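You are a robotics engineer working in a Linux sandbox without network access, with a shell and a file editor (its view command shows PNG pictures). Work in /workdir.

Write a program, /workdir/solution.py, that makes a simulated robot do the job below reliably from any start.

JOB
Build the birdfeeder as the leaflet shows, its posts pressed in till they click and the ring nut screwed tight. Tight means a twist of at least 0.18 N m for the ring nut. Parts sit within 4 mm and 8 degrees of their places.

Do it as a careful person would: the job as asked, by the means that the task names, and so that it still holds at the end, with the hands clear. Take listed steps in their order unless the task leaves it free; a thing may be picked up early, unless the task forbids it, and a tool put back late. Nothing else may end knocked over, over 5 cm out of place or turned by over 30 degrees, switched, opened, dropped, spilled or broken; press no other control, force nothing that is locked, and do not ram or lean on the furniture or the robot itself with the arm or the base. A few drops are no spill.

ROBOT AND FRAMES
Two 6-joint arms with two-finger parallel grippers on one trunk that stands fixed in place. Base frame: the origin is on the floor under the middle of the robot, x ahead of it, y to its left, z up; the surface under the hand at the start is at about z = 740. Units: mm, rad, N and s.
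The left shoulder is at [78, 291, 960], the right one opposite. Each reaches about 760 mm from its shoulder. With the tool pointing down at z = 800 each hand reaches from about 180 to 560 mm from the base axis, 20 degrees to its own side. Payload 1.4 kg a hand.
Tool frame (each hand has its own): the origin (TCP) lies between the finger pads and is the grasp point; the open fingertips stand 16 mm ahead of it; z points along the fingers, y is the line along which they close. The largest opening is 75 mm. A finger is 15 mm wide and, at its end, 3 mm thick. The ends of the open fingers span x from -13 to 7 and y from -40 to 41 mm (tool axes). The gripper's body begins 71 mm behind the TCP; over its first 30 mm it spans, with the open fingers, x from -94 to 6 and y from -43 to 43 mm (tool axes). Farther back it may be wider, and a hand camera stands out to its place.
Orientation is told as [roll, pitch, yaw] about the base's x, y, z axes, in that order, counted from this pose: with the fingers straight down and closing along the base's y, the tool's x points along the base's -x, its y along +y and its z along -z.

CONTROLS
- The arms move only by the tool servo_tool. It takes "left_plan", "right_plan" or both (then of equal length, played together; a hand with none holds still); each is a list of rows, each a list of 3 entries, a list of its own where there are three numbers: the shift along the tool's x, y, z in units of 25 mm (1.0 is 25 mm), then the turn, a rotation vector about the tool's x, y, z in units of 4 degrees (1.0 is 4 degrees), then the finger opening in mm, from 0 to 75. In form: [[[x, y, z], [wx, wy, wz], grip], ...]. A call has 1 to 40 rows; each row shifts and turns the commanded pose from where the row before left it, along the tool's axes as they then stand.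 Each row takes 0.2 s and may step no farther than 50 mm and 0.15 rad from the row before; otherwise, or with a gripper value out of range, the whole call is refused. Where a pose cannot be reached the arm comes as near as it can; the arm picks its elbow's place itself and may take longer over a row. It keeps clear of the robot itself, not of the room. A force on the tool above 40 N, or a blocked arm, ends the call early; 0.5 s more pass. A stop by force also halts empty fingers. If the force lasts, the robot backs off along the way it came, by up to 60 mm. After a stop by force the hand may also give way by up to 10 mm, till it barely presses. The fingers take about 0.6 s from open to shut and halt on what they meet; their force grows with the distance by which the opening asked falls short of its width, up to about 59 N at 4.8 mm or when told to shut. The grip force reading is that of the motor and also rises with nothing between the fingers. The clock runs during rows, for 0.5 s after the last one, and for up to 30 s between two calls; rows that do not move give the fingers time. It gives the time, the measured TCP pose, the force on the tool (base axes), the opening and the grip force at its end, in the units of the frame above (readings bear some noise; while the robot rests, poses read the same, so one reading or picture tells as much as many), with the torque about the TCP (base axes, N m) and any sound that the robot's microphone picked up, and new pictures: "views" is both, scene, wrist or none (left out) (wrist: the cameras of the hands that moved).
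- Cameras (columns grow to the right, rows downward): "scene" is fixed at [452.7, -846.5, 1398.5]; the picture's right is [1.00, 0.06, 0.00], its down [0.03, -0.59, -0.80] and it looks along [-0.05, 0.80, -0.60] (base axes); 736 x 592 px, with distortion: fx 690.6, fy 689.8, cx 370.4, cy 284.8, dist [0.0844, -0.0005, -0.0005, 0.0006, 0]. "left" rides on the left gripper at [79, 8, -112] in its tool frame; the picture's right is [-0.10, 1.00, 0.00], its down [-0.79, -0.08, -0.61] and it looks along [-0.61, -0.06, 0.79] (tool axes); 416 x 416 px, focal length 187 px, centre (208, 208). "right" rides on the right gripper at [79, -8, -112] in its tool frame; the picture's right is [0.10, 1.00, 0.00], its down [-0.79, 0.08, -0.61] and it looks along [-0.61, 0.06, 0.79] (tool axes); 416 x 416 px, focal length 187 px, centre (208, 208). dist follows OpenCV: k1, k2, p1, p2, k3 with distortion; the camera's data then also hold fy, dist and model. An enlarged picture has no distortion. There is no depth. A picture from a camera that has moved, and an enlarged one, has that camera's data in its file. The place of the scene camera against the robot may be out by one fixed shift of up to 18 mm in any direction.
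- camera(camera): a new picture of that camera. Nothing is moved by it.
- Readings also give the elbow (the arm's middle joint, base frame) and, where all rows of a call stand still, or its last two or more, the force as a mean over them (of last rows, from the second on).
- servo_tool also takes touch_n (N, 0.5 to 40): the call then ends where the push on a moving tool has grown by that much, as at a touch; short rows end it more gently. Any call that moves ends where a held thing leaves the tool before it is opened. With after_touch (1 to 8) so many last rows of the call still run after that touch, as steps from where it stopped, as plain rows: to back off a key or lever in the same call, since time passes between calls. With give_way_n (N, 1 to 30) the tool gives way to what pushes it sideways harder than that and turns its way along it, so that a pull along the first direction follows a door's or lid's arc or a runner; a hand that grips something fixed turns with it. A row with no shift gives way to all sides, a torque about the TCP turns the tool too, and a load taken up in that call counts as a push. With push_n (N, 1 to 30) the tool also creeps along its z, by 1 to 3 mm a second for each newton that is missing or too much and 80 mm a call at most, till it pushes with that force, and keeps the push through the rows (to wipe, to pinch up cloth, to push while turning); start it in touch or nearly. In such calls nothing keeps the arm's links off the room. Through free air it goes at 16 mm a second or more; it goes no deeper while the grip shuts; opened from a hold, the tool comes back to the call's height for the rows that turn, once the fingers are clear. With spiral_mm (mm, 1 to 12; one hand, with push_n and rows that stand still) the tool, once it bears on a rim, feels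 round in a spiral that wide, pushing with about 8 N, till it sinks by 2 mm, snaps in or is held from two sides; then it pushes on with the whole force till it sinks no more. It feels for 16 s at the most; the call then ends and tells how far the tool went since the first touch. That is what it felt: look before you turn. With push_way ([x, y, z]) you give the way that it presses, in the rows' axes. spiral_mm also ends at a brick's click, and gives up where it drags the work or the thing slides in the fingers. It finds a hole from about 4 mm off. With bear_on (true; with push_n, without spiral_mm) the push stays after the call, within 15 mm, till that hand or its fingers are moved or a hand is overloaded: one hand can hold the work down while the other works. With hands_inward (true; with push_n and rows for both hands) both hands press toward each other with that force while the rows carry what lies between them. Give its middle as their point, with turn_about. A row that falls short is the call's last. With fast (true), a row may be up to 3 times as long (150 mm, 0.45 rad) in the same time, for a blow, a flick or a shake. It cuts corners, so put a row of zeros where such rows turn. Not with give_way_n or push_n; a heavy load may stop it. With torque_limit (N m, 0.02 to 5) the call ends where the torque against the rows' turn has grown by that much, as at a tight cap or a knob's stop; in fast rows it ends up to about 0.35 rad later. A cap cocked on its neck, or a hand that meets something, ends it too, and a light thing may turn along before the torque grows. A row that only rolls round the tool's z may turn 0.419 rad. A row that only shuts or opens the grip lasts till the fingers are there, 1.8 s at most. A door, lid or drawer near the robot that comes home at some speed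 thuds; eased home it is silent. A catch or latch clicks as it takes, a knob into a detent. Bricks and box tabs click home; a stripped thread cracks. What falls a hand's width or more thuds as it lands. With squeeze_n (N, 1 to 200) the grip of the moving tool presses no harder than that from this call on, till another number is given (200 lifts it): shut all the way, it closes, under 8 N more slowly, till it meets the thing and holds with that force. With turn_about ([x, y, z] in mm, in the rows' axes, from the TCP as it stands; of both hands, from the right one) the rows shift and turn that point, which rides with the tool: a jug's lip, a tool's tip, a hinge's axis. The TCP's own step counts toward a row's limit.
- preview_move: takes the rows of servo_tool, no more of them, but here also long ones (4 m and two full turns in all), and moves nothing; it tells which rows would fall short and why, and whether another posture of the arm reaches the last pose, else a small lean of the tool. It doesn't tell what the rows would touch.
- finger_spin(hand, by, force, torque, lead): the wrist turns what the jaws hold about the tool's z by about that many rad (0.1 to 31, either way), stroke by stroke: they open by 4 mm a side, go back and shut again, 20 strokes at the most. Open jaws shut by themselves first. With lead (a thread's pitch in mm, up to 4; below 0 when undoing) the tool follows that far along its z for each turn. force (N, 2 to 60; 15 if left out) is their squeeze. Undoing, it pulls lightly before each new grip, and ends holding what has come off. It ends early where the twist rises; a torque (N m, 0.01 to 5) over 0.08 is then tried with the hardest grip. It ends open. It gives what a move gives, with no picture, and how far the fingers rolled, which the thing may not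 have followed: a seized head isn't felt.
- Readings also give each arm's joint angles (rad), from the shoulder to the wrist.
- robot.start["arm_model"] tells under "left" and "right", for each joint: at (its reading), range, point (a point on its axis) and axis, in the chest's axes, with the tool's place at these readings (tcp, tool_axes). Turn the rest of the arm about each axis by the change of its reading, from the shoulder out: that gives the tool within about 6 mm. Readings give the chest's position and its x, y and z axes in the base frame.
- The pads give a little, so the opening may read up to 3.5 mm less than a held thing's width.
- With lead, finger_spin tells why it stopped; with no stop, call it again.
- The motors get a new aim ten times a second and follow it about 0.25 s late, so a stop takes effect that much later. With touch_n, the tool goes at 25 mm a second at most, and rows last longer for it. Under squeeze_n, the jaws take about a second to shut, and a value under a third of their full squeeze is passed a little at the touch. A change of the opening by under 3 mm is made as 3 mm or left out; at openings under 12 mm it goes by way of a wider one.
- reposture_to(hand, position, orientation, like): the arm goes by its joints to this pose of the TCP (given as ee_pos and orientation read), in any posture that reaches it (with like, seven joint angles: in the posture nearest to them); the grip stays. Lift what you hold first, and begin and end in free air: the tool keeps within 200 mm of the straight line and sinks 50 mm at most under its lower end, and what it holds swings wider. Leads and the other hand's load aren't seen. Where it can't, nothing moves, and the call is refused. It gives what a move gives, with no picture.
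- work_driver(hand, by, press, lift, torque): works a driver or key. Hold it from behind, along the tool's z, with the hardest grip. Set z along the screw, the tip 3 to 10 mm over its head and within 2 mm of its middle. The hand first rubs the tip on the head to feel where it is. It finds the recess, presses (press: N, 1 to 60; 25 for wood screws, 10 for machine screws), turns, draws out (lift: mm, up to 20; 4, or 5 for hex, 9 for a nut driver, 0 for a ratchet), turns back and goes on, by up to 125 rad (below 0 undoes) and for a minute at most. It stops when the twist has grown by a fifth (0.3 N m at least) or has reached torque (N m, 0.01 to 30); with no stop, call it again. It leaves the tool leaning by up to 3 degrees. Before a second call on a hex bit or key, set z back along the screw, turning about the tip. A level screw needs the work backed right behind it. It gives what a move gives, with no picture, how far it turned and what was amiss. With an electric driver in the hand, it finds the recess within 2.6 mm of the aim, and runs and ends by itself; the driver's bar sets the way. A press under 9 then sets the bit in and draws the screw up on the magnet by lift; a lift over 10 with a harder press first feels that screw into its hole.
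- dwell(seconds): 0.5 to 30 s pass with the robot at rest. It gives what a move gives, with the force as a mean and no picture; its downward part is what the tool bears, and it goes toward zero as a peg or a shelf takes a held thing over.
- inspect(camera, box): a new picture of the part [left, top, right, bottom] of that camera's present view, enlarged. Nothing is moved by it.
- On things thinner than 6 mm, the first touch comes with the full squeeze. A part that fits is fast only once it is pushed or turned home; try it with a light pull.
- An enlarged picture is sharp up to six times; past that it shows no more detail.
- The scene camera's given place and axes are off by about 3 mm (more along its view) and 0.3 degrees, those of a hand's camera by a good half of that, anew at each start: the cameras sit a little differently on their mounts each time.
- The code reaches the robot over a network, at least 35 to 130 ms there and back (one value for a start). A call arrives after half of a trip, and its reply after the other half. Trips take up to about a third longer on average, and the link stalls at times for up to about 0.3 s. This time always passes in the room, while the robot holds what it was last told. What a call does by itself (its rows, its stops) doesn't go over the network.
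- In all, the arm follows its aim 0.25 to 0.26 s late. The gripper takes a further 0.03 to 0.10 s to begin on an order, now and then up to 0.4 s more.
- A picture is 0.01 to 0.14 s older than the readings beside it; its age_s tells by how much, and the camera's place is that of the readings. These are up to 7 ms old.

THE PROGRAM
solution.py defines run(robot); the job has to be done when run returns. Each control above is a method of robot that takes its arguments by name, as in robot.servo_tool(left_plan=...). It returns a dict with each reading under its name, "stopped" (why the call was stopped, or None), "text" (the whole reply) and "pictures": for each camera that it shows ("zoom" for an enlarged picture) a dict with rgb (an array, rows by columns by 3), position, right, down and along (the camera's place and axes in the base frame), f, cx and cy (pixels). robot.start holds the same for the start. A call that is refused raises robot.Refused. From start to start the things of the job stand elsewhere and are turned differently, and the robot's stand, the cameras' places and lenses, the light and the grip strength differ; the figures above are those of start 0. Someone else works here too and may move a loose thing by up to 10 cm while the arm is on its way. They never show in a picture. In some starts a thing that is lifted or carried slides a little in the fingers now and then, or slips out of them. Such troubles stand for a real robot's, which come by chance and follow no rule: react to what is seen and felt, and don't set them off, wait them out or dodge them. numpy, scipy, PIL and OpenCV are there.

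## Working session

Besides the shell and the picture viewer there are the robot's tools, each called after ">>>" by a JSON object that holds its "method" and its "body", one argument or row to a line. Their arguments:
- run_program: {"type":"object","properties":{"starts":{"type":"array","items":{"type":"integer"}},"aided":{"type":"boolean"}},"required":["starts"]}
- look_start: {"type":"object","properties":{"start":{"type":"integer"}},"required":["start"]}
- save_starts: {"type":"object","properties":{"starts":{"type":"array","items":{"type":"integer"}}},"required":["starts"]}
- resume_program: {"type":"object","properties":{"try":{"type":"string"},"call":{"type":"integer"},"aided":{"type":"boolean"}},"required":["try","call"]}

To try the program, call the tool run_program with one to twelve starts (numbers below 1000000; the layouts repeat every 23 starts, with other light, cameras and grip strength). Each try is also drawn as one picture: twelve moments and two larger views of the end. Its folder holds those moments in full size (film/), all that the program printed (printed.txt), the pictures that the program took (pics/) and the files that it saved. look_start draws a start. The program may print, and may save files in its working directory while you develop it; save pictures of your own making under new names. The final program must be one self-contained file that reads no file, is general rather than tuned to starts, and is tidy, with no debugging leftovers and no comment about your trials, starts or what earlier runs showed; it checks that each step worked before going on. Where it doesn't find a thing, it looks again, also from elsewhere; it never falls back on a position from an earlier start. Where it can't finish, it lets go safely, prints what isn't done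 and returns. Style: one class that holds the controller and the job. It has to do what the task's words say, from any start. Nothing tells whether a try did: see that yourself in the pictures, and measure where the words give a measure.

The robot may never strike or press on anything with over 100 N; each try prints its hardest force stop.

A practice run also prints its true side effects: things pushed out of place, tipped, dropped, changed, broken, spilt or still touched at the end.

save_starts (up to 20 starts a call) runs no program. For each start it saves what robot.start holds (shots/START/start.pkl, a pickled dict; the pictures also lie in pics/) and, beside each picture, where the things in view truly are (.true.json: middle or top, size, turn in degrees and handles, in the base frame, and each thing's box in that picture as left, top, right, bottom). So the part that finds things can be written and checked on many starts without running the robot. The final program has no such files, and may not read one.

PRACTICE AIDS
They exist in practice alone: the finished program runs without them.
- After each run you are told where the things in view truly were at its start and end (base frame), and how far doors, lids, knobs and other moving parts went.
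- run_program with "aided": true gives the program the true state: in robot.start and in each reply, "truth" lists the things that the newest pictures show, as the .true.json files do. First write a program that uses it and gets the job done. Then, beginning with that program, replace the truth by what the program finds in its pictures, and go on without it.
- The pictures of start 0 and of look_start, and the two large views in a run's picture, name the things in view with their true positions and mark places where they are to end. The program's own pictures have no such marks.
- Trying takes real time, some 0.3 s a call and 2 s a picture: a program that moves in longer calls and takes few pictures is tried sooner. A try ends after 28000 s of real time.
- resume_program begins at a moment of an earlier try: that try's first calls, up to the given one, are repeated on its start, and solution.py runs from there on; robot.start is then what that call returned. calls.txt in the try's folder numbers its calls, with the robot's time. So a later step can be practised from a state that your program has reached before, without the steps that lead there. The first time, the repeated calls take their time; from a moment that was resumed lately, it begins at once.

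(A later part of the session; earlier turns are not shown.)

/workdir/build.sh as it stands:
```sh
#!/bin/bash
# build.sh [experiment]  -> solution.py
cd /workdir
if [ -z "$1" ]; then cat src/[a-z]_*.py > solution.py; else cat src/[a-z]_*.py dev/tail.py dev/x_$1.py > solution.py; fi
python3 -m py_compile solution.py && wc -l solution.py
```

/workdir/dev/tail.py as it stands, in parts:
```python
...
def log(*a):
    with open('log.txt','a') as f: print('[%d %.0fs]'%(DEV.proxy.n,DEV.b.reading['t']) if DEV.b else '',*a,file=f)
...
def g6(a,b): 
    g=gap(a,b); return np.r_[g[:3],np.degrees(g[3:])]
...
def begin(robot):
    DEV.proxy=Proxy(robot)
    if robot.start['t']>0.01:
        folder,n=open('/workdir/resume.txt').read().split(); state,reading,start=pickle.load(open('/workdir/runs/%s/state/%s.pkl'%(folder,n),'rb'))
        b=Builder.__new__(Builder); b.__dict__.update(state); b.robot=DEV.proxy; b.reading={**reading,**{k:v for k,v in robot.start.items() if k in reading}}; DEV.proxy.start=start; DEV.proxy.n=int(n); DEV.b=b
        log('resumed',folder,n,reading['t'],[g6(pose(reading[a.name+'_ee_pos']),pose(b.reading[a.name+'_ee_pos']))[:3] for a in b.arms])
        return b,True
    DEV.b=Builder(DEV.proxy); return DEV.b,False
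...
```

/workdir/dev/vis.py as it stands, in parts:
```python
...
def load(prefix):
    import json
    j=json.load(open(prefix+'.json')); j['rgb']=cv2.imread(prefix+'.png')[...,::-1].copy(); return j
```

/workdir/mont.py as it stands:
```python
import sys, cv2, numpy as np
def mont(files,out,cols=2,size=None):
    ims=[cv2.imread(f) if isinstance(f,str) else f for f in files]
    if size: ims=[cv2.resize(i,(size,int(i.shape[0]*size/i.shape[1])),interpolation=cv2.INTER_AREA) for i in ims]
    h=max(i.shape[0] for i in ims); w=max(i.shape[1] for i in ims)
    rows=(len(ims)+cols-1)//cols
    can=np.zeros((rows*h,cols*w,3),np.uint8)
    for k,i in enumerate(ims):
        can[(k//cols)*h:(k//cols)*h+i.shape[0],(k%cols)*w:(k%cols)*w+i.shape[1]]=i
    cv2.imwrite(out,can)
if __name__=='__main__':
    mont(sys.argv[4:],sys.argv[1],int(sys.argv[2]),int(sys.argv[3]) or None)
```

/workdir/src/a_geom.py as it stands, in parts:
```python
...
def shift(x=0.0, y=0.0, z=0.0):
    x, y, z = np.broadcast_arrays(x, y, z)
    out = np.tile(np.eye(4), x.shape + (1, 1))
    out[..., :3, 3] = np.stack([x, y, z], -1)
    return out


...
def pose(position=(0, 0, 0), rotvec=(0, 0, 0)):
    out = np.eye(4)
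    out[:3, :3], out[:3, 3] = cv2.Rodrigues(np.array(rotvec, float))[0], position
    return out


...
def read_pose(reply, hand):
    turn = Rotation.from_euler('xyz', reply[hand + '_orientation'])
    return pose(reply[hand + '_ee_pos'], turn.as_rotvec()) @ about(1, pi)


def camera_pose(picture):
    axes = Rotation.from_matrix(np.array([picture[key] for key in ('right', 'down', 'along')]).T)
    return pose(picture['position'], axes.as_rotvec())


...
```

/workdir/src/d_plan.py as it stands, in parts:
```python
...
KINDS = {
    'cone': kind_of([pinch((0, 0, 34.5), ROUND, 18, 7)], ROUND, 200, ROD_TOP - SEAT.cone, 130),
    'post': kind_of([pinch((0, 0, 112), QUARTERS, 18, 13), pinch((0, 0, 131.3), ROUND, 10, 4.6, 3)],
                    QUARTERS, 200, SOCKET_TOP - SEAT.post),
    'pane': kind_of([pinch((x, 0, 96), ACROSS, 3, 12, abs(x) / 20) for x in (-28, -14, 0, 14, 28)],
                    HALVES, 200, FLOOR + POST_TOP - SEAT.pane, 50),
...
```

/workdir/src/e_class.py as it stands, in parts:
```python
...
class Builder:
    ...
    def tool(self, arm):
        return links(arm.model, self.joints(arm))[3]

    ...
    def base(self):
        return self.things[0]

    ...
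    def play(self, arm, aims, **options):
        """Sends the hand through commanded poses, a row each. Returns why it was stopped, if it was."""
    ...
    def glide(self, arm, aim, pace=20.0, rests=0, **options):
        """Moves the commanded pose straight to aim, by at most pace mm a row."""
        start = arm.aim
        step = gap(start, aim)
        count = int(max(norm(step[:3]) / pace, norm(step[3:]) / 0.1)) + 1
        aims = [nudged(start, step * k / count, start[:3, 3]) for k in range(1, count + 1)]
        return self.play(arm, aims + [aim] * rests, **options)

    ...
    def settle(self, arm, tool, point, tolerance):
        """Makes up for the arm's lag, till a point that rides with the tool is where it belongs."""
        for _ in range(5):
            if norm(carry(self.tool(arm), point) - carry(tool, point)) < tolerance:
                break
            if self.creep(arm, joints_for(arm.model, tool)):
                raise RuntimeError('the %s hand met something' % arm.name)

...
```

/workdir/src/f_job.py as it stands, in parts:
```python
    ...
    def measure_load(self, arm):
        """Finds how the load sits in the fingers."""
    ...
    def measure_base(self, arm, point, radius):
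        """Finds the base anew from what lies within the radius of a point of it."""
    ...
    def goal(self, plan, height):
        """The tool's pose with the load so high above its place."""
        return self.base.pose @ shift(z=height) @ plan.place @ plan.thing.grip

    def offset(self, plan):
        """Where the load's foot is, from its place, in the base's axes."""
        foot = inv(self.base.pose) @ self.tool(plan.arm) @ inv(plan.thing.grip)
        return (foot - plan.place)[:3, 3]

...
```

```bash
cd /workdir; cat src/e_class.py; cat dev/tail.py
```

```text
# ---------------------------------------------------------------- the job

class Builder:
    """Moves the arms, keeps track of the parts and builds the feeder. A step that fails raises RuntimeError."""

    def __init__(self, robot):
        self.robot, self.reading = robot, robot.start
        self.random = np.random.default_rng(0)
        self.things, self.arms = [], []
        for name, side in (('left', 1), ('right', -1)):
            arm = Record(name=name, side=side, plain=arm_model(side), model=arm_model(side), opening=75.0,
                         load=None, parked=False, table=None, sightings=[])
            arm.aim = arm.read = read_pose(robot.start, name)
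            arm.mount = arm.first_mount = arm.told_mount = inv(arm.read) @ camera_pose(robot.start['pictures'][name])
            self.arms.append(arm)

    # ------------------------------------------------------------ where things are

    def note(self, reply):
        self.reading = reply
        for arm in self.arms:
            arm.read = read_pose(reply, arm.name)

    def joints(self, arm):
        return joints_for(arm.plain, arm.read)

    def tool(self, arm):
        return links(arm.model, self.joints(arm))[3]

    def width(self, arm):
        return self.reading[arm.name + '_width']

    def other(self, arm):
        return self.arms[arm is self.arms[0]]

    def all_of(self, kind):
        return [thing for thing in self.things if thing.kind == kind and not thing.lost]

    @property
    def base(self):
        return self.things[0]

    def missing(self):
        return [kind for kind, count in COUNTS.items() if len(self.all_of(kind)) < count]

    def add(self, kind, where, holder=None):
        """Notes a thing that was found, which may be one that had been lost."""
        lost = [thing for thing in self.things if thing.kind == kind and thing.lost]
        if lost:
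            return self.move(lost[0], where)
        thing = Record(kind=kind, pose=where, holder=holder, grip=None, lost=False)
        self.things.insert(0 if kind == 'base' else len(self.things), thing)
        for part, places in RACK_PLACES.items() if kind == 'rack' else ():
            for place in places:
                self.add(part, where @ place, thing)

    def move(self, thing, where):
        """Notes that a thing, with all that it holds, stands at where."""
        for part in self.things:
            if part.holder is thing:
                part.pose = where @ inv(thing.pose) @ part.pose
        thing.pose, thing.lost = where, False

    def standing(self, *without):
        """The things that stand about, as (shape, pose)."""
        return [(SHAPES[thing.kind], thing.pose) for thing in self.things
                if thing.grip is None and not (thing.holder or thing).lost
                and not any(thing is other for other in without)]

    def obstacles(self, arm=None, *without):
        """What the arms must keep clear of; for one arm, the other arm too."""
        shapes = [CHEST] + [shape for kind, shape in UNSEEN.items() if not self.all_of(kind)]
        if arm:
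            coarse = np.array([(-20, 0, -10, 40), (-44, 0, -70, 65), (-44, 0, -150, 40), (60, 0, -121, 45)], float)
            balls = arm_balls(self.other(arm).model, self.joints(self.other(arm)), coarse)
            shapes.append(shape_of(*(lathe(x, y, z - r, z + r, r, r) for x, y, z, r in balls)))
        return self.standing(*without) + [(shape, np.eye(4)) for shape in shapes]

    # ------------------------------------------------------------ moving

    def play(self, arm, aims, **options):
        """Sends the hand through commanded poses, a row each. Returns why it was stopped, if it was."""
        arm.parked = False
        for first in range(0, len(aims), 40):
            rows = []
            for aim in aims[first:first + 40]:
                step = inv(arm.aim) @ aim
                rows.append([list(step[:3, 3] / 25), list(turn_of(step) / radians(4)), float(arm.opening)])
                arm.aim = aim
            self.note(self.robot.servo_tool(**{arm.name + '_plan': rows}, **options))
            if self.reading['stopped']:
                arm.aim = arm.read
                return self.reading['stopped']
        return None

    def glide(self, arm, aim, pace=20.0, rests=0, **options):
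        """Moves the commanded pose straight to aim, by at most pace mm a row."""
        start = arm.aim
        step = gap(start, aim)
        count = int(max(norm(step[:3]) / pace, norm(step[3:]) / 0.1)) + 1
        aims = [nudged(start, step * k / count, start[:3, 3]) for k in range(1, count + 1)]
        return self.play(arm, aims + [aim] * rests, **options)

    def aim_for(self, arm, tool):
        return links(arm.plain, joints_for(arm.model, tool))[3]

    def reach(self, arm, tool, pace=20.0, **options):
        """Moves the hand straight to a true pose."""
        return self.glide(arm, self.aim_for(arm, tool), pace, **options)

    def creep(self, arm, joints, rows=3):
        """Moves the commanded joints slowly by as much as the arm lacks of these readings."""
        start = joints_for(arm.plain, arm.aim)
        return self.play(arm, links(arm.plain, np.linspace(start, start + joints - self.joints(arm), rows + 1)[1:])[3])

    def settle(self, arm, tool, point, tolerance):
        """Makes up for the arm's lag, till a point that rides with the tool is where it belongs."""
        for _ in range(5):
            if norm(carry(self.tool(arm), point) - carry(tool, point)) < tolerance:
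                break
            if self.creep(arm, joints_for(arm.model, tool)):
                raise RuntimeError('the %s hand met something' % arm.name)

    def travel(self, arm, tool):
        """Takes the hand and its load to a true pose, round whatever is in the way."""
        balls = hand_balls(arm.side, max(self.width(arm), arm.opening))
        if arm.load:
            balls = np.vstack([balls, placed_balls(inv(arm.load.grip), balls_of(SHAPES[arm.load.kind]))])
        corners = route(arm.model, self.joints(arm), joints_for(arm.model, tool), balls,
                        self.obstacles(arm), self.random)
        if corners is None:
            raise RuntimeError('there is no free way for the %s hand' % arm.name)
        aims = links(arm.plain, np.vstack([np.linspace(a, b, 200) for a, b in zip(corners, corners[1:])]))[3]
        steps = inv(aims[:-1]) @ aims[1:]
        effort = np.maximum(norm(steps[:, :3, 3], axis=1) / 36, norm(turn_of(steps), axis=1) / 0.125)
        effort = np.r_[0, np.cumsum(effort)]
        to_corner = np.abs(effort[:, None] - np.r_[effort[::200], effort[-1]]).min(1)
        rows = np.r_[0, np.cumsum(np.diff(effort) / np.minimum(0.25 + 0.75 * to_corner[1:], 1))]
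        picks = np.searchsorted(rows, np.linspace(0, rows[-1], int(rows[-1]) + 2)[1:]).clip(0, len(aims) - 1)
        slack = gap(arm.aim, aims[0])
        if norm(slack[:3]) > 8 or norm(slack[3:]) > 0.02:
            self.glide(arm, aims[0])
        if self.play(arm, aims[np.r_[picks, -1]]):
            raise RuntimeError('the %s arm was stopped on its way' % arm.name)

    def set_fingers(self, arm, opening, squeeze=200):
        arm.opening = opening
        self.play(arm, [arm.aim], squeeze_n=squeeze)

    def park(self, arm):
        if not arm.parked:
            self.travel(arm, shift(250, 440 * arm.side, 1030) @ pointing(0.4 * arm.side, 0.25))
            arm.parked = True

    # ------------------------------------------------------------ looking

    def look(self, arm, points=None):
        """A picture from the hand's camera, enlarged round the points if any are given."""
        if points is None:
            picture = self.robot.camera(camera=arm.name)['pictures'][arm.name]
        else:
            spots = pixels(self.lens(arm), points).clip(0, PICTURE)
            half = np.clip(np.ptp(spots, axis=0).max() / 2 + 4, PICTURE / 12, PICTURE / 2)
            middle = ((spots.min(0) + spots.max(0)) / 2).clip(half, PICTURE - half)
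            box = np.r_[middle - half, middle + half].clip(0, PICTURE)
            picture = self.robot.inspect(camera=arm.name, box=[float(side) for side in box])['pictures']['zoom']
        arm.read = camera_pose(picture) @ inv(arm.told_mount)
        tool = self.tool(arm)
        return view_of(picture, tool @ arm.mount, placed_balls(tool, hand_balls(arm.side, self.width(arm))))

    def lens(self, arm):
        whole = self.robot.start['pictures'][arm.name]
        return Record(camera=self.tool(arm) @ arm.mount, f=whole['f'], centre=(whole['cx'], whole['cy']))

    def look_at(self, arm, kind, poses, margin):
        """An enlarged picture of a thing that has one of these poses, give or take the margin."""
        corners = np.vstack(hulls(FULL_RACK if kind == 'rack' else SHAPES[kind]))
        if kind == 'base':
            corners = corners[corners[:, 2] <= RIM]
        corners = carry(np.array(poses), corners).reshape(-1, 3)
        return self.look(arm, np.vstack([corners + (margin * i, margin * j, 0) for i, j in CORNERS]))

    def gazes(self, arm, point, distances, tilts=range(-10, 40, 15)):
        """Free poses from which the hand's camera has the point above the fingertips, the nearest first."""
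        azimuth = np.arctan2(point[1] - 300 * arm.side, point[0] - 60)
        heading, tilt, far = np.array(list(product(radians(range(-60, 61, 20)), radians(tilts), distances))).T
        seen = arm.mount[:3, 3] + np.outer(far, (-0.24, 0, 0.97))
        tools = shift(*point) @ pointing(azimuth + heading, tilt) @ shift(*-seen.T)
        eyes = (tools @ arm.mount)[:, :3, 3]
        screens = [(shape, where) for shape, where in self.standing() if shape.high[2] > 100 > len(shape.blocks) * 20]
        good = (merit(arm.model, tools, 75, self.obstacles(arm), 25) > 20) & (tools[:, 2, 3] > TABLE + 100)
        for shape, where in screens:
            good &= ~hidden(shape, carry(inv(where), point), carry(inv(where), eyes), 12)
        tools = tools[good]
        return tools[np.argsort(norm((joints_for(arm.model, tools) - self.joints(arm)) * LEVERS, axis=1))]

    def patches(self, view, table, kind):
        """Guesses at things of this kind in the view, apart from the things that are known."""
        masks, free = colours(view, table)
        known = np.zeros(free.shape, np.uint8)
        for shape, where in self.standing():
            for corners in hulls(shape):
                spots = pixels(view, carry(where, corners)).clip(-2000, 2000)
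                cv2.fillConvexPoly(known, cv2.convexHull(np.int32(spots)), 1)
        known = cv2.dilate(known, np.ones((int(view.f / 45) | 1,) * 2, np.uint8)) > 0
        return guesses(view, masks[kind] & ~known, free & ~known, SOLIDS[kind], attitudes(kind))

    def identify(self, arm, kind, guesses):
        """Looks closely at the guesses for a patch. Returns the fit if such a thing truly is there."""
        view = self.look_at(arm, kind, [guess.pose for guess in guesses], 12)
        patches = self.patches(view, arm.table, kind)
        if not patches:
            return None
        starts = [option.pose for option in patches[0]]
        if kind == 'base':
            starts = starts[0] @ yaws(360, 90)
        shape = FULL_RACK if kind == 'rack' else SHAPES[kind]
        depth, tilt = {'nut': (3, 10), 'base': (10, 3), 'rack': (10, 3)}.get(kind, (4, 1.5))
        best = max((fit([shadowless(view) if kind == 'nut' else view], shape, start, (12, 12, depth, tilt, tilt, 8),
                        self.standing(), 14, reaches=FAR) for start in starts), key=lambda r: r.count * r.quality ** 2)
        best.score = patches[0][0].score
        middle = carry(best.pose, SHAPES[kind].middle)
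        apart = clearance(np.r_[middle, 0][None, None], self.standing())[0] > 1
        if kind == 'nut':
            likely = best.score > 0.6 and best.quality > 0.45
        else:
            likely = best.score > 0.3 and best.quality > 0.65
        return best if likely and apart and within_reach(middle) and best.count > len(shape.edges) / 4 else None

    def scan(self, arm, kinds):
        """Adds the things of these kinds that the hand's camera can make out from where it is."""
        view = self.look(arm)
        arm.table = table_tint(view)
        for kind in kinds:
            for options in self.patches(view, arm.table, kind)[:COUNTS[kind] + 1]:
                middle = carry(options[0].pose, SHAPES[kind].middle)
                near = norm((middle - view.camera[:3, 3])[:2]) < 1.7 * (view.camera[2, 3] - TABLE)
                if kind in self.missing() and options[0].score > 0.25 and within_reach(middle) and near:
                    found = self.identify(arm, kind, options)
                    if found:
                        self.add(kind, found.pose)
        return view

    def search(self, kinds, near=(400, 0)):
        """Looks over the table, beginning near a place, till no thing of these kinds is missing."""
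        spots = [np.array([x, y, TABLE]) for x in (240, 400, 560, 700) for y in range(-525, 526, 150)]
        for variety in (1, 30):
            unseen = list(spots)
            while unseen and set(kinds) & set(self.missing()):
                unseen.sort(key=lambda spot: norm(spot[:2] - near))
                spot = unseen.pop(0)
                arm = self.arms[int(spot[1] < 0)]
                self.park(self.other(arm))
                tools = self.gazes(arm, spot, (270, 320, 380, 450))[:variety]
                if len(tools):
                    arm.opening = 75.0
                    self.travel(arm, self.random.choice(tools))
                    view = self.scan(arm, [kind for kind in self.missing() if kind in kinds])
                    unseen = [spot for spot in unseen if norm(spot - view.camera[:3, 3]) > 400 or not in_sight(
                        view, spot + [(70 * i, 70 * j, 40) for i, j in CORNERS], self.standing()).all()]
        return not set(kinds) & set(self.missing())

    # ------------------------------------------------------------ calibrating

    def calibrate_mount(self, arm):
        """Finds the camera's true place on the hand from its view of the fingers."""
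        tool = self.tool(arm)
        view = self.look(arm, carry(tool, [(7, -48, 16), (7, 48, 16), (7, 0, -30)]))
        view.camera, view.balls = arm.mount, view.balls[:0]
        found = fit([view], fingers_shape(self.width(arm)), np.eye(4), (3, 3, 3, 0.15, 0.15, 0.15),
                    search=14, anchor=np.zeros(3), reaches=FAR)
        if found.quality > 0.75:
            arm.mount = arm.first_mount = inv(found.pose) @ arm.mount
        return found.quality > 0.75

    def calibrate(self, arm, landmark, count):
        """Finds how the arm truly stands against its readings, from views of a thing on the table."""
        self.park(self.other(arm))
        shape = SHAPES[landmark.kind]
        sightings, tried = [], [self.joints(arm)]
        while len(sightings) < count and len(tried) < 3 * count:
            middle = carry(landmark.pose, (*shape.middle[:2], 20))
            tools = self.gazes(arm, middle, (250, 300, 360), range(-10, 60, 15))
            if not len(tools):
                break
            joints = joints_for(arm.model, tools)
            novelty = norm((joints[:, None] - tried) * (1, 1, 1, 1, 1, 0.5), axis=2).min(1)
            choice = (novelty - np.linspace(0, 0.3, len(tools))).argmax() if len(tried) > 1 else 0
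            self.travel(arm, tools[choice])
            tried.append(joints[choice])
            view = self.look_at(arm, landmark.kind, [landmark.pose], 15)
            found = fit([view], shape, landmark.pose, (20, 20, 20, 4, 4, 4), self.standing(landmark), 40, reaches=FAR)
            if found.quality < 0.5:
                self.refind(landmark, arm)
            if found.quality < 0.7 or found.count < len(shape.edges) / 3:
                continue
            spread = 0.5 if landmark is self.base else 1.2
            sightings.append((self.joints(arm), inv(view.camera) @ found.pose, len(arm.sightings), spread))
            model, mount, misses = calibration(arm.side, arm.first_mount, arm.sightings + sightings)
            if misses[len(arm.sightings):].max() > 4.5 * spread:
                sightings = []
                self.move(landmark, level(found.pose))
            else:
                arm.model, arm.mount = model, mount
                self.move(landmark, level(self.tool(arm) @ mount @ sightings[-1][1]))
        arm.sightings += sightings
        return len(sightings) == count

    def refind(self, thing, arm):
        """Looks for a thing that isn't where it was."""
        thing.lost = True
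        self.scan(arm, [thing.kind])
        if not self.search([thing.kind], thing.pose[:2, 3]):
            raise RuntimeError('the %s cannot be found' % thing.kind)

    def survey(self):
        for arm in self.arms:
            self.park(arm)
            for heading in (0.8, -0.3, 1.2):
                if self.calibrate_mount(arm):
                    break
                self.travel(arm, shift(250, 440 * arm.side, 1030) @ pointing(heading * arm.side, 0.1))
        if not self.search(['base', 'rack']):
            raise RuntimeError('the base and the rack cannot be found')
        for arm in self.arms[::-1]:
            if not self.calibrate(arm, self.base, 7):
                raise RuntimeError('the base cannot be seen well')
            if arm.side < 0:
                self.calibrate(arm, self.all_of('rack')[0], 3)
        self.search(['frame', 'roof'], (450, 400))
        for thing in sorted(self.all_of('frame') + self.all_of('roof'), key=lambda thing: thing.kind)[:1]:
            self.calibrate(self.arms[int(thing.pose[1, 3] < 0)], thing, 3)
        self.search(COUNTS, (300, 500))

# ================= dev =================
import pickle, time, os, traceback, sys
np.set_printoptions(precision=2,suppress=True,linewidth=170)
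DEV=Record(b=None,proxy=None,views=[],moves=[])
def log(*a):
    with open('log.txt','a') as f: print('[%d %.0fs]'%(DEV.proxy.n,DEV.b.reading['t']) if DEV.b else '',*a,file=f)
def draw(v,items,scale=1,obstacles=()):
    im=cv2.resize(v.rgb[...,::-1],None,fx=scale,fy=scale,interpolation=cv2.INTER_CUBIC)
    for sh,T in items:
        P,uv,n=samples(v,sh,T,obstacles)
        if not len(P): continue
        d,w=nearest_edges(v,uv,n,2)
        for p,dd,ww in zip((uv+0.5)*scale-0.5,d,w):
            cv2.circle(im,tuple(np.round(p*16).astype(int).tolist()),14,(255,255,0) if abs(dd)<1.2 and ww>0.2 else (255,0,255),-1,cv2.LINE_AA,4)
    return im
def ty(T):
    z=T[:3,2]; y=T[:3,1]; yaw=np.arctan2(-y[0],y[1]); return '%d/%d/%d'%(np.degrees(yaw),np.degrees(np.arctan2(z[0]*cos(yaw)+z[1]*sin(yaw),-z[2])),np.degrees(np.arcsin(y[2])))
def g6(a,b): 
    g=gap(a,b); return np.r_[g[:3],np.degrees(g[3:])]
def p6(T): return np.r_[T[:3,3],np.degrees(turn_of(T))].round(1)
class Proxy:
    def __init__(s,robot,n=0): s._r=robot; s.n=n; s.start=robot.start; s.Refused=robot.Refused; s.truth=robot.start.get('truth')
    def __getattr__(s,name):
        f=getattr(s._r,name)
        def call(**k):
            s.n+=1; r=f(**k)
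            if r.get('truth'): s.truth=r['truth']
            if name not in('inspect','camera'):
                extra=[l for l in r['text'].split('\n') if l.split(':')[0].strip() not in r and l.strip()]
                snd={k2:v for k2,v in r.items() if not k2.startswith(('left','right','chest','t','pictures')) and v}
                if snd or extra: log('   reply',snd,extra)
                DEV.moves.append(dict(n=s.n,name=name,k=k,aims=[a.aim for a in DEV.b.arms],r={a:b for a,b in r.items() if a not in('pictures','text','truth')}))
            return r
        return call
_fit=fit
def fit(views,shape,start,spread,obstacles=(),*a,**k):
    r=_fit(views,shape,start,spread,obstacles,*a,**k); kind=([n for n,s in SHAPES.items() if s is shape]+['other'])[0]; who=sys._getframe(1).f_code.co_name
    if who not in('<genexpr>','<listcomp>'):
        log('  fit',who,kind,'q%.2f'%r.quality,r.count,g6(start,r.pose)); keep(views[0],kind,shape,r,obstacles,who)
    return r
def keep(v,kind,shape,r,obstacles,who):
    os.makedirs('v',exist_ok=True); name='v/%04d_%s_%s'%(DEV.proxy.n,who,kind)
    cv2.imwrite(name+'.jpg',draw(v,[(shape,r.pose)],1,obstacles))
    pickle.dump(dict(png=cv2.imencode('.png',v.rgb)[1],f=v.f,centre=v.centre,camera=v.camera,balls=v.balls,pose=r.pose,quality=r.quality,count=r.count,kind=kind,things=[(t.kind,t.pose) for t in DEV.b.things if t.grip is None]),open(name+'.pkl','wb'))
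def checkpoint(tag=''):
    b=DEV.b; os.makedirs('state',exist_ok=True); log('CHECKPOINT',tag)
    pickle.dump(({k:v for k,v in b.__dict__.items() if k not in('robot','reading')},{k:v for k,v in b.reading.items() if k!='pictures'},DEV.proxy.start),open('state/%d.pkl'%DEV.proxy.n,'wb'))
    pickle.dump(DEV.moves,open('moves.pkl','wb'))
def begin(robot):
    DEV.proxy=Proxy(robot)
    if robot.start['t']>0.01:
        folder,n=open('/workdir/resume.txt').read().split(); state,reading,start=pickle.load(open('/workdir/runs/%s/state/%s.pkl'%(folder,n),'rb'))
        b=Builder.__new__(Builder); b.__dict__.update(state); b.robot=DEV.proxy; b.reading={**reading,**{k:v for k,v in robot.start.items() if k in reading}}; DEV.proxy.start=start; DEV.proxy.n=int(n); DEV.b=b
        log('resumed',folder,n,reading['t'],[g6(pose(reading[a.name+'_ee_pos']),pose(b.reading[a.name+'_ee_pos']))[:3] for a in b.arms])
        return b,True
    DEV.b=Builder(DEV.proxy); return DEV.b,False
def wrap(name,after=None):
    f=getattr(Builder,name)
    def g(self,*a,**k):
        log(name,*[getattr(x,'name',None) or getattr(x,'kind',None) or (x if isinstance(x,(str,int,float)) or (isinstance(x,list) and isinstance(x[0],str)) else p6(x) if getattr(x,'shape',0)==(4,4) else '') for x in a])
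        try: r=f(self,*a,**k)
        except RuntimeError as e: log(name,'RAISED',e); raise
        if after: after(self,r,*a)
        return r
    setattr(Builder,name,g)
_identify=Builder.identify
def identify(self,arm,kind,rough):
    got=[]; global fit; f=fit
    def spy(*a,**k): r=_fit(*a,**k); got.append((r,a[0][0])); return r
    fit=spy
    try: r=_identify(self,arm,kind,rough)
    finally: fit=f
    if got:
        x,v=max(got,key=lambda g:g[0].count*g[0].quality**2); keep(v,kind,FULL_RACK if kind=='rack' else SHAPES[kind],x,self.standing(),'id')
        log('  identify',kind,'OK' if r else 'no','s%.2f/%.2f q%.2f'%(rough[0].score,getattr(x,'score',-1),x.quality),x.count,p6(x.pose))
    else: log('  identify',kind,'nothing',p6(rough[0].pose))
    return r
Builder.identify=identify
for name in ('scan','search','calibrate','refind'): wrap(name)

def after_plan(b,r,*a): log('  plan',r.arm.name,'v%.1f'%r.value,r.thing.pose[:2,3],ty(r.thing.pose@r.grip),'->',r.place[:2,3],ty(b.base.pose@r.place@r.grip),'rel',r.release,'grip',r.grip[:3,3])
wrap('plan',after_plan)
wrap('take',lambda b,r,p:log('  held',b.width(p.arm),g6(inv(p.grip),inv(p.thing.grip))))
wrap('line_up',lambda b,r,p:log('  offset',b.offset(p)))
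_creep=Builder.creep
def creep(self,arm,joints,*a,**k):
    r=_creep(self,arm,joints,*a,**k); log('    creep',g6(links(arm.model,joints)[3],self.tool(arm))); return r
Builder.creep=creep
```

```bash
cd /workdir; cat > dev/x_ins.py <<'EOF'
def run(robot):
    b,resumed=begin(robot)
    for a in b.arms:
        if not hasattr(a,'read'): a.read=read_pose(b.reading,a.name); a.told_mount=inv(read_pose(b.robot.start,a.name))@camera_pose(b.robot.start['pictures'][a.name])
    try:
        p=b.p; arm=p.arm; entry=KINDS['post'].entry; foot=inv(p.thing.grip)[:3,3]; mouth=p.place[:3,3]
        def st(tag): log(tag,b.offset(p),b.reading[arm.name+'_contact_force'],b.reading.get(arm.name+'_mean force'),'lag',(arm.aim-arm.read)[:3,3],'rot',g6(b.goal(p,0),b.tool(arm))[3:])
        def down(): return [float(x) for x in b.tool(arm)[:3,:3].T@(0,0,-1)]
        for off in ((2.5,0),(0,-3),(-2,2)):
            b.measure_load(arm); b.measure_base(arm,mouth,50)
            b.settle(arm,b.base.pose@shift(*off)@inv(b.base.pose)@b.goal(p,entry+3),foot,0.6); b.measure_base(arm,mouth,50); st('above %s'%(off,))
            b.play(arm,[arm.aim]*3,push_n=6,spiral_mm=4,push_way=down()); arm.aim=arm.read; st(' spiral'); log(b.reading['text'])
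            b.measure_load(arm); b.measure_base(arm,mouth,50); st(' seen')
            b.glide(arm,shift(z=entry+6-b.offset(p)[2])@arm.aim,3); st(' up')
        b.measure_load(arm); b.measure_base(arm,mouth,50)
        b.settle(arm,b.goal(p,entry+3),foot,0.4)
        for n in (5,10,15,20,25,30):
            b.play(arm,[arm.aim]*10,push_n=n,push_way=down()); st(' push %d'%n)
            if n==5: log(b.reading['text'])
        b.measure_load(arm); b.measure_base(arm,mouth,50); st('seen')
    except Exception: log(traceback.format_exc()); print('EXC')
EOF
./build.sh ins; echo 015_start0 140 > resume.txt
```

```text
1441 solution.py
```

>>> {"method": "resume_program", "body": {
  "try": "015_start0",
  "call": 140
}}

```text
start 0: the program ran to its end; ended at 304 s after 51 calls; force stops 0; side effects: birds post is still touched; picture: runs/017_start0/film.png
truly, at the start (base frame, mm): birdfeeder base middle [435.0, 100.0, 851.0], turned -90.0 degrees; seed cone middle [310.0, 356.0, 761.0], turned 91.0 degrees; amber pane middle [468.0, -137.0, 798.0], turned -91.0 degrees; bird perch middle [251.0, -178.0, 761.0], turned -146.0 degrees; amber pane middle [467.0, -261.0, 798.0], turned -91.0 degrees; bird perch middle [589.0, 35.0, 761.0], turned -104.0 degrees; amber pane middle [416.0, -137.0, 798.0], turned -91.0 degrees; bird perch middle [252.0, 0.0, 761.0], turned -43.0 degrees; amber pane middle [415.0, -261.0, 798.0], turned -91.0 degrees; bird perch middle [654.0, -365.0, 761.0], turned -112.0 degrees; jelly cup middle [609.0, 178.0, 753.0], turned 144.0 degrees; jelly cup middle [259.0, 202.0, 753.0], turned -123.0 degrees; top frame middle [291.0, 491.0, 746.0], turned -169.0 degrees; birdfeeder roof middle [606.0, 424.0, 773.0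], turned -77.0 degrees; roof washer middle [252.0, 98.0, 742.0], turned 177.0 degrees; corner post middle [526.0, -95.0, 812.0], turned -91.0 degrees
truly, at the end (base frame, mm): birdfeeder base middle [435.0, 100.0, 851.0], turned -90.0 degrees; seed cone middle [310.0, 356.0, 761.0], turned 91.0 degrees; amber pane middle [468.0, -137.0, 798.0], turned -91.0 degrees; bird perch middle [251.0, -178.0, 761.0], turned -146.0 degrees; amber pane middle [467.0, -261.0, 798.0], turned -91.0 degrees; bird perch middle [589.0, 35.0, 761.0], turned -104.0 degrees; amber pane middle [416.0, -137.0, 798.0], turned -91.0 degrees; bird perch middle [252.0, 0.0, 761.0], turned -43.0 degrees; amber pane middle [415.0, -261.0, 798.0], turned -91.0 degrees; bird perch middle [654.0, -365.0, 761.0], turned -112.0 degrees; jelly cup middle [609.0, 178.0, 753.0], turned 144.0 degrees; jelly cup middle [259.0, 202.0, 753.0], turned -123.0 degrees; top frame middle [291.0, 491.0, 746.0], turned -169.0 degrees; birdfeeder roof middle [606.0, 424.0, 773.0], turned -77.0 degrees; roof washer middle [252.0, 98.0, 742.0], turned 177.0 degrees; corner post middle [479.0, 77.0, 830.0], turned 3.0 degrees
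```

```bash
cd /workdir; grep -v 'creep' runs/017_start0/log.txt | grep -vE '^(left|right|chest|t:)' | cut -c1-330 | head -90
```

```text
[140 207s] resumed 015_start0 140 206.8 [array([0. , 0.2, 0. ]), array([-0.1, -0.2,  0. ])]
[141 207s]   fit measure_load post q0.84 130 [-0.19 -0.02  1.62  0.04 -1.14  0.06]
[142 207s]   fit measure_base base q0.98 196 [-0.22 -0.2   0.53  0.01 -0.04 -0.  ]
[148 213s]   fit measure_base base q0.92 143 [-1.48  1.58  0.18 -0.02 -0.04  0.24]
[148 213s] above (2.5, 0) [ 4.88  1.45 15.3 ] [-3.5, -1.8, -1.3] None lag [0.5  1.57 1.81] rot [-0.14 -0.02 -0.4 ]
[149 231s]  spiral [ 2.84  2.18 12.38] [3.4, 1.5, 8.9] [-0.02, -1.64, 7.45] lag [0. 0. 0.] rot [ 1.07 -0.54 -1.35]
[149 231s] t: 231.1
the right tool went since the first touch: [-0.5, -0.6, 0.0]
[150 231s]   fit measure_load post q0.86 124 [ 1.42 -0.25 -0.7  -0.    0.94 -0.22]
[151 231s]   fit measure_base base q0.94 146 [-0.99 -0.37 -1.77 -0.16  0.09  0.04]
[151 231s]  seen [ 4.47  2.83 13.89] [3.4, 1.5, 8.9] [-0.02, -1.64, 7.45] lag [ 0.54  0.22 -0.06] rot [ 0.23 -0.78 -1.31]
[152 233s]  up [ 5.16  4.   14.78] [-5.7, -4.0, -0.8] None lag [-0.8   0.2   4.51] rot [-0.16 -0.7  -0.51]
[153 233s]   fit measure_load post q0.86 130 [-0.45 -0.01 -1.71 -0.    0.57 -0.07]
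[154 233s]   fit measure_base base q0.93 139 [ 0.49  0.2   0.98  0.04 -0.05 -0.  ]
[160 239s]   fit measure_base base q0.99 244 [ 0.8  -0.51  0.27  0.09  0.   -0.07]
[160 239s] above (0, -3) [-1.18 -4.4  16.16] [-5.0, -2.2, -1.4] None lag [1.28 1.57 5.44] rot [ 0.15  0.02 -0.23]
[161 257s]  spiral [-3.35 -4.12 14.3 ] [4.8, 0.1, 9.0] [-0.45, -1.77, 7.61] lag [0. 0. 0.] rot [ 0.9  -0.43 -1.01]
[161 257s] t: 256.8
the right tool went since the first touch: [-0.2, -0.4, 0.0]
[162 257s]   fit measure_load post q0.87 125 [ 1.02 -0.07  1.15 -0.03 -0.24 -0.07]
[163 257s]   fit measure_base base q0.99 247 [-1.51  0.83 -1.42 -0.16  0.08  0.16]
[163 257s]  seen [-2.   -3.3  14.05] [4.8, 0.1, 9.0] [-0.45, -1.77, 7.61] lag [0.44 0.02 0.07] rot [ 1.19 -0.44 -1.06]
[164 258s]  up [-1.01 -3.99 14.88] [-6.5, -4.2, 0.4] None lag [1.   0.5  4.55] rot [ 0.9  -0.42 -0.23]
[165 258s]   fit measure_load post q0.85 133 [-0.47  0.01  0.11  0.04 -0.42  0.13]
[166 258s]   fit measure_base base q0.99 240 [ 0.36  0.07  0.82  0.1  -0.04  0.  ]
[172 265s]   fit measure_base base q0.98 198 [ 0.25  0.38  1.48  0.13 -0.04 -0.04]
[172 265s] above (-2, 2) [-0.47  0.23 13.68] [0.7, 0.1, -1.7] None lag [1.62 4.15 9.32] rot [-0.37  0.14 -0.08]
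[173 265s]    reply {'stopped': 'stopped in row 3 (right hand): it sank and bears again, or is held from two sides; the commanded pose is now the measured one', 'stopped in row 3 (right hand)': 'it sank and bears again, or is held from two sides; the commanded pose is now the measured one'} []
[173 278s]  spiral [-0.36  1.25  0.36] [4.4, 2.1, 4.0] [0.28, -2.06, 6.88] lag [0. 0. 0.] rot [ 0.74  0.89 -0.29]
[173 278s] t: 278.5
the right tool went since the first touch: [1.5, -1.9, -12.2]
stopped in row 3 (right hand): it sank and bears again, or is held from two sides; the commanded pose is now the measured one
[174 278s]   fit measure_load post q0.73 106 [ 5.56  0.04 -4.77 -0.14  4.58 -0.18]
[175 278s]   fit measure_base base q0.95 183 [ 0.61 -0.72 -0.82 -0.03  0.01 -0.01]
[175 278s]  seen [6.41 0.29 1.83] [4.4, 2.1, 4.0] [0.28, -2.06, 6.88] lag [ 0.4   0.13 -0.11] rot [-3.84  0.78 -0.07]
[176 281s]  up [ 6.69  1.27 16.72] [-2.2, -1.1, -1.5] None lag [-0.6   0.4   2.57] rot [-3.92  0.79 -0.04]
[177 281s]   fit measure_load post q0.78 122 [ 0.49  0.02  1.1   0.07 -0.04  0.15]
[178 281s]   fit measure_base base q0.99 217 [ 0.36 -0.09  0.66 -0.02 -0.01 -0.01]
[184 290s]  push 5 [-2.59 -1.52 10.81] [4.8, 0.1, 9.6] [0.31, -0.91, 5.42] lag [1.17 0.15 7.66] rot [0.87 0.42 0.13]
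[184 290s] t: 290.1
[185 293s]  push 10 [-2.69 -1.72 10.32] [3.2, -1.0, 10.8] [3.03, -1.12, 10.87] lag [1.37 0.15 8.16] rot [0.93 0.42 0.13]
[186 295s]  push 15 [-3.54 -1.92  8.98] [-0.1, -3.3, 16.2] [0.47, -3.88, 15.29] lag [ 1.57 -0.05  9.56] rot [ 1.27  0.44 -0.34]
[187 298s]  push 20 [-12.09  -1.39   7.59] [-2.5, -5.8, 19.2] [-1.75, -5.12, 18.94] lag [ 0.97 -5.35 11.26] rot [2.93 0.47 0.1 ]
[188 301s]  push 25 [-31.03  -1.3    6.06] [-3.1, -4.5, 23.9] [-2.93, -4.55, 22.58] lag [  0.87 -16.95  13.86] rot [6.68 0.39 1.23]
[189 303s]  push 30 [-46.79  -2.81  -1.54] [-2.4, -1.6, 26.4] [-3.16, -2.46, 25.88] lag [  1.27 -26.15  22.86] rot [10.12  0.87  1.83]
[190 303s]   fit measure_load post q0.68 83 [ 17.1    1.02 -18.93   0.02  10.93   0.59]
[191 303s]   fit measure_base base q0.91 370 [ -1.79  -8.17 -13.48  -1.42   0.72  -0.39]
[191 303s] seen [-29.    -1.36  10.79] [-2.4, -1.6, 26.4] [-3.16, -2.46, 25.88] lag [  1.7  -26.08  23.2 ] rot [0.53 0.15 1.78]
```

```bash
cd /workdir; cat dev/off.py | head -60; python3 - <<'EOF'
import pickle,glob,numpy as np
np.set_printoptions(precision=2,suppress=True)
for s in range(0,12):
    try: d=pickle.load(open(f'shots/{s}/start.pkl','rb'))
    except Exception as e: print(s,e); continue
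    p=d['pictures']['scene']; print(s,np.round(p['position']),np.array(p['along']),round(p['f']),p['rgb'].shape,[k for k in p if k not in('rgb','position','right','down','along','f','cx','cy')])
EOF
python3 mont.py /tmp/m.png 3 520 runs/017_start0/v/0153_measure_load_post.jpg runs/017_start0/v/0174_measure_load_post.jpg runs/017_start0/v/0177_measure_load_post.jpg
```

```text
import sys,json,glob,time,pickle
for f in sorted(glob.glob('/workdir/src/[a-d]_*.py')): exec(compile(open(f).read(),f,'exec'))
SIDE={'left':1,'right':-1}
np.set_printoptions(precision=2,suppress=True,linewidth=170)
def truth(k):
    T={}
    for f in sorted(glob.glob(f'/workdir/shots/{k}/pics/*.true.json')):
        for t in json.load(open(f))['things']: T[(t['name'],tuple(t['centre']))]=t
    return from_truth(T.values())
def from_truth(L):
    W=[]
    for t in L:
        kind=t['name'].split()[-1]; x,y,_=t['centre']; a=radians(t['yaw'])
        if kind=='post':
            rack=shift(x,y,TABLE)@about(2,a+pi/2)@shift(0,-105); W.append(('rack',rack))
            for kk in RACK_PLACES: W+=[(kk,rack@p) for p in RACK_PLACES[kk]]
        elif kind!='pane' and kind in SHAPES: W.append((kind,shift(x,y,TABLE)@about(2,a)))
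    return W
def ty(T):
    z=T[:3,2]; y=T[:3,1]; yaw=np.arctan2(-y[0],y[1]); return '%d/%d'%(np.degrees(yaw),np.degrees(np.arctan2(z[0]*cos(yaw)+z[1]*sin(yaw),-z[2])))
def draw(v,items,scale=2,obstacles=()):
    im=cv2.resize(v.rgb[...,::-1],None,fx=scale,fy=scale,interpolation=cv2.INTER_CUBIC)
    for sh,T in items:
        P,uv,n=samples(v,sh,T,obstacles)
        if not len(P): continue
        d,w=nearest_edges(v,uv,n,2)
        for p,dd,ww in zip((uv+0.5)*scale-0.5,d,w):
            cv2.circle(im,tuple(np.round(p*16).astype(int).tolist()),18,(255,255,0) if abs(dd)<1.2 and ww>0.2 else (255,0,255),-1,cv2.LINE_AA,4)
    return im
def campose(p):
    T=np.eye(4); T[:3,:3]=Rotation.from_matrix(np.array([p['right'],p['down'],p['along']],float).T).as_matrix(); T[:3,3]=p['position']; return T
def toolpose(r,h):
    T=np.eye(4); T[:3,:3]=Rotation.from_euler('xyz',r[h+'_orientation']).as_matrix(); T[:3,3]=r[h+'_ee_pos']; return T@about(1,pi)
sys.path.insert(0,'/workdir'); from mont import mont
NOB=np.zeros((0,4))
def start_views(k):
    s=pickle.load(open(f'/workdir/shots/{k}/start.pkl','rb')); out=[]
    for h in SIDE:
        p=s['pictures'][h]; v=view_of(p,campose(p),placed_balls(toolpose(s,h),hand_balls(SIDE[h],75))); v.hand=h; v.mount=inv(toolpose(s,h))@v.camera; v.k=k
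        v.truth=json.load(open(f'/workdir/shots/{k}/pics/000_{h}.true.json'))['things']; out.append(v)
    return out
SHOTS=sorted(int(f.split('/')[-1]) for f in glob.glob('/workdir/shots/*'))
def bundle(fn,par,obs,free=None,iters=3,reach=2.5,spread=(50,50,50,30,30,30),sd=5):
    """obs: list of [views,T]; refines dims and poses"""
    par=dict(par); keys=free or list(par); p0=np.array([par[k] for k in keys],float); T0=[o[1] for o in obs]; Wp=1/np.r_[spread[:3],radians(spread[3:])]
    for it in range(iters):
        sh=fn(**par); data=[]
        for k,(vs,T) in enumerate(obs):
            for v in vs:
                P,uv,n=samples(v,sh,T)
                if len(P)<3: continue
                allp=outline(sh,carry(inv(T),v.camera[:3,3]))[0]; idx=norm(P[:,None]-allp,axis=2).argmin(1)
                d,w=nearest_edges(v,uv,n,reach); data.append((k,v,idx,uv+d[:,None]*n,n,w))
        def res(p,xs):
            s=fn(**{**par,**dict(zip(keys,p))}); out=[]
            for k,v,idx,tg,n,w in data:
                T=nudged(obs[k][1],xs[k],obs[k][1][:3,3]); P=outline(s,carry(inv(T),v.camera[:3,3]))[0][idx]
                out.append(((tg-pixels(v,carry(T,P)))*n).sum(1))
            return np.concatenate(out)
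        p=np.array([par[k] for k in keys],float); xs=np.zeros((len(obs),6)); W=np.concatenate([d[5] for d in data]); own=np.concatenate([[d[0]]*len(d[2]) for d in data])
0 [ 453. -846. 1398.] [-0.05  0.8  -0.6 ] 691 (592, 736, 3) ['fy', 'dist', 'model', 'age_s']
1 [ 323. 1019. 1913.] [ 0.09 -0.64 -0.77] 723 (592, 736, 3) ['fy', 'dist', 'model', 'age_s']
2 [ 224. -643. 1654.] [ 0.15  0.6  -0.78] 669 (592, 736, 3) ['fy', 'dist', 'model', 'age_s']
3 [   1.  905. 1255.] [ 0.48 -0.77 -0.42] 638 (592, 736, 3) ['fy', 'dist', 'model', 'age_s']
4 [-136. -362. 1723.] [ 0.5   0.35 -0.79] 796 (592, 736, 3) ['fy', 'dist', 'model', 'age_s']
5 [ 254. -600. 1703.] [ 0.19  0.54 -0.82] 691 (592, 736, 3) ['fy', 'dist', 'model', 'age_s']
6 [-248. -608. 2018.] [ 0.45  0.35 -0.82] 811 (592, 736, 3) ['fy', 'dist', 'model', 'age_s']
7 [ 164.  813. 1459.] [ 0.28 -0.69 -0.66] 669 (592, 736, 3) ['fy', 'dist', 'model', 'age_s']
8 [ 154. 1126. 1687.] [ 0.19 -0.77 -0.61] 811 (592, 736, 3) ['fy', 'dist', 'model', 'age_s']
9 [ 380.  828. 1389.] [-0.01 -0.81 -0.58] 599 (592, 736, 3) ['fy', 'dist', 'model', 'age_s']
10 [  32.  980. 1188.] [ 0.51 -0.77 -0.37] 679 (592, 736, 3) ['fy', 'dist', 'model', 'age_s']
11 [ 237.  958. 1171.] [ 0.15 -0.92 -0.36] 599 (592, 736, 3) ['fy', 'dist', 'model', 'age_s']
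```

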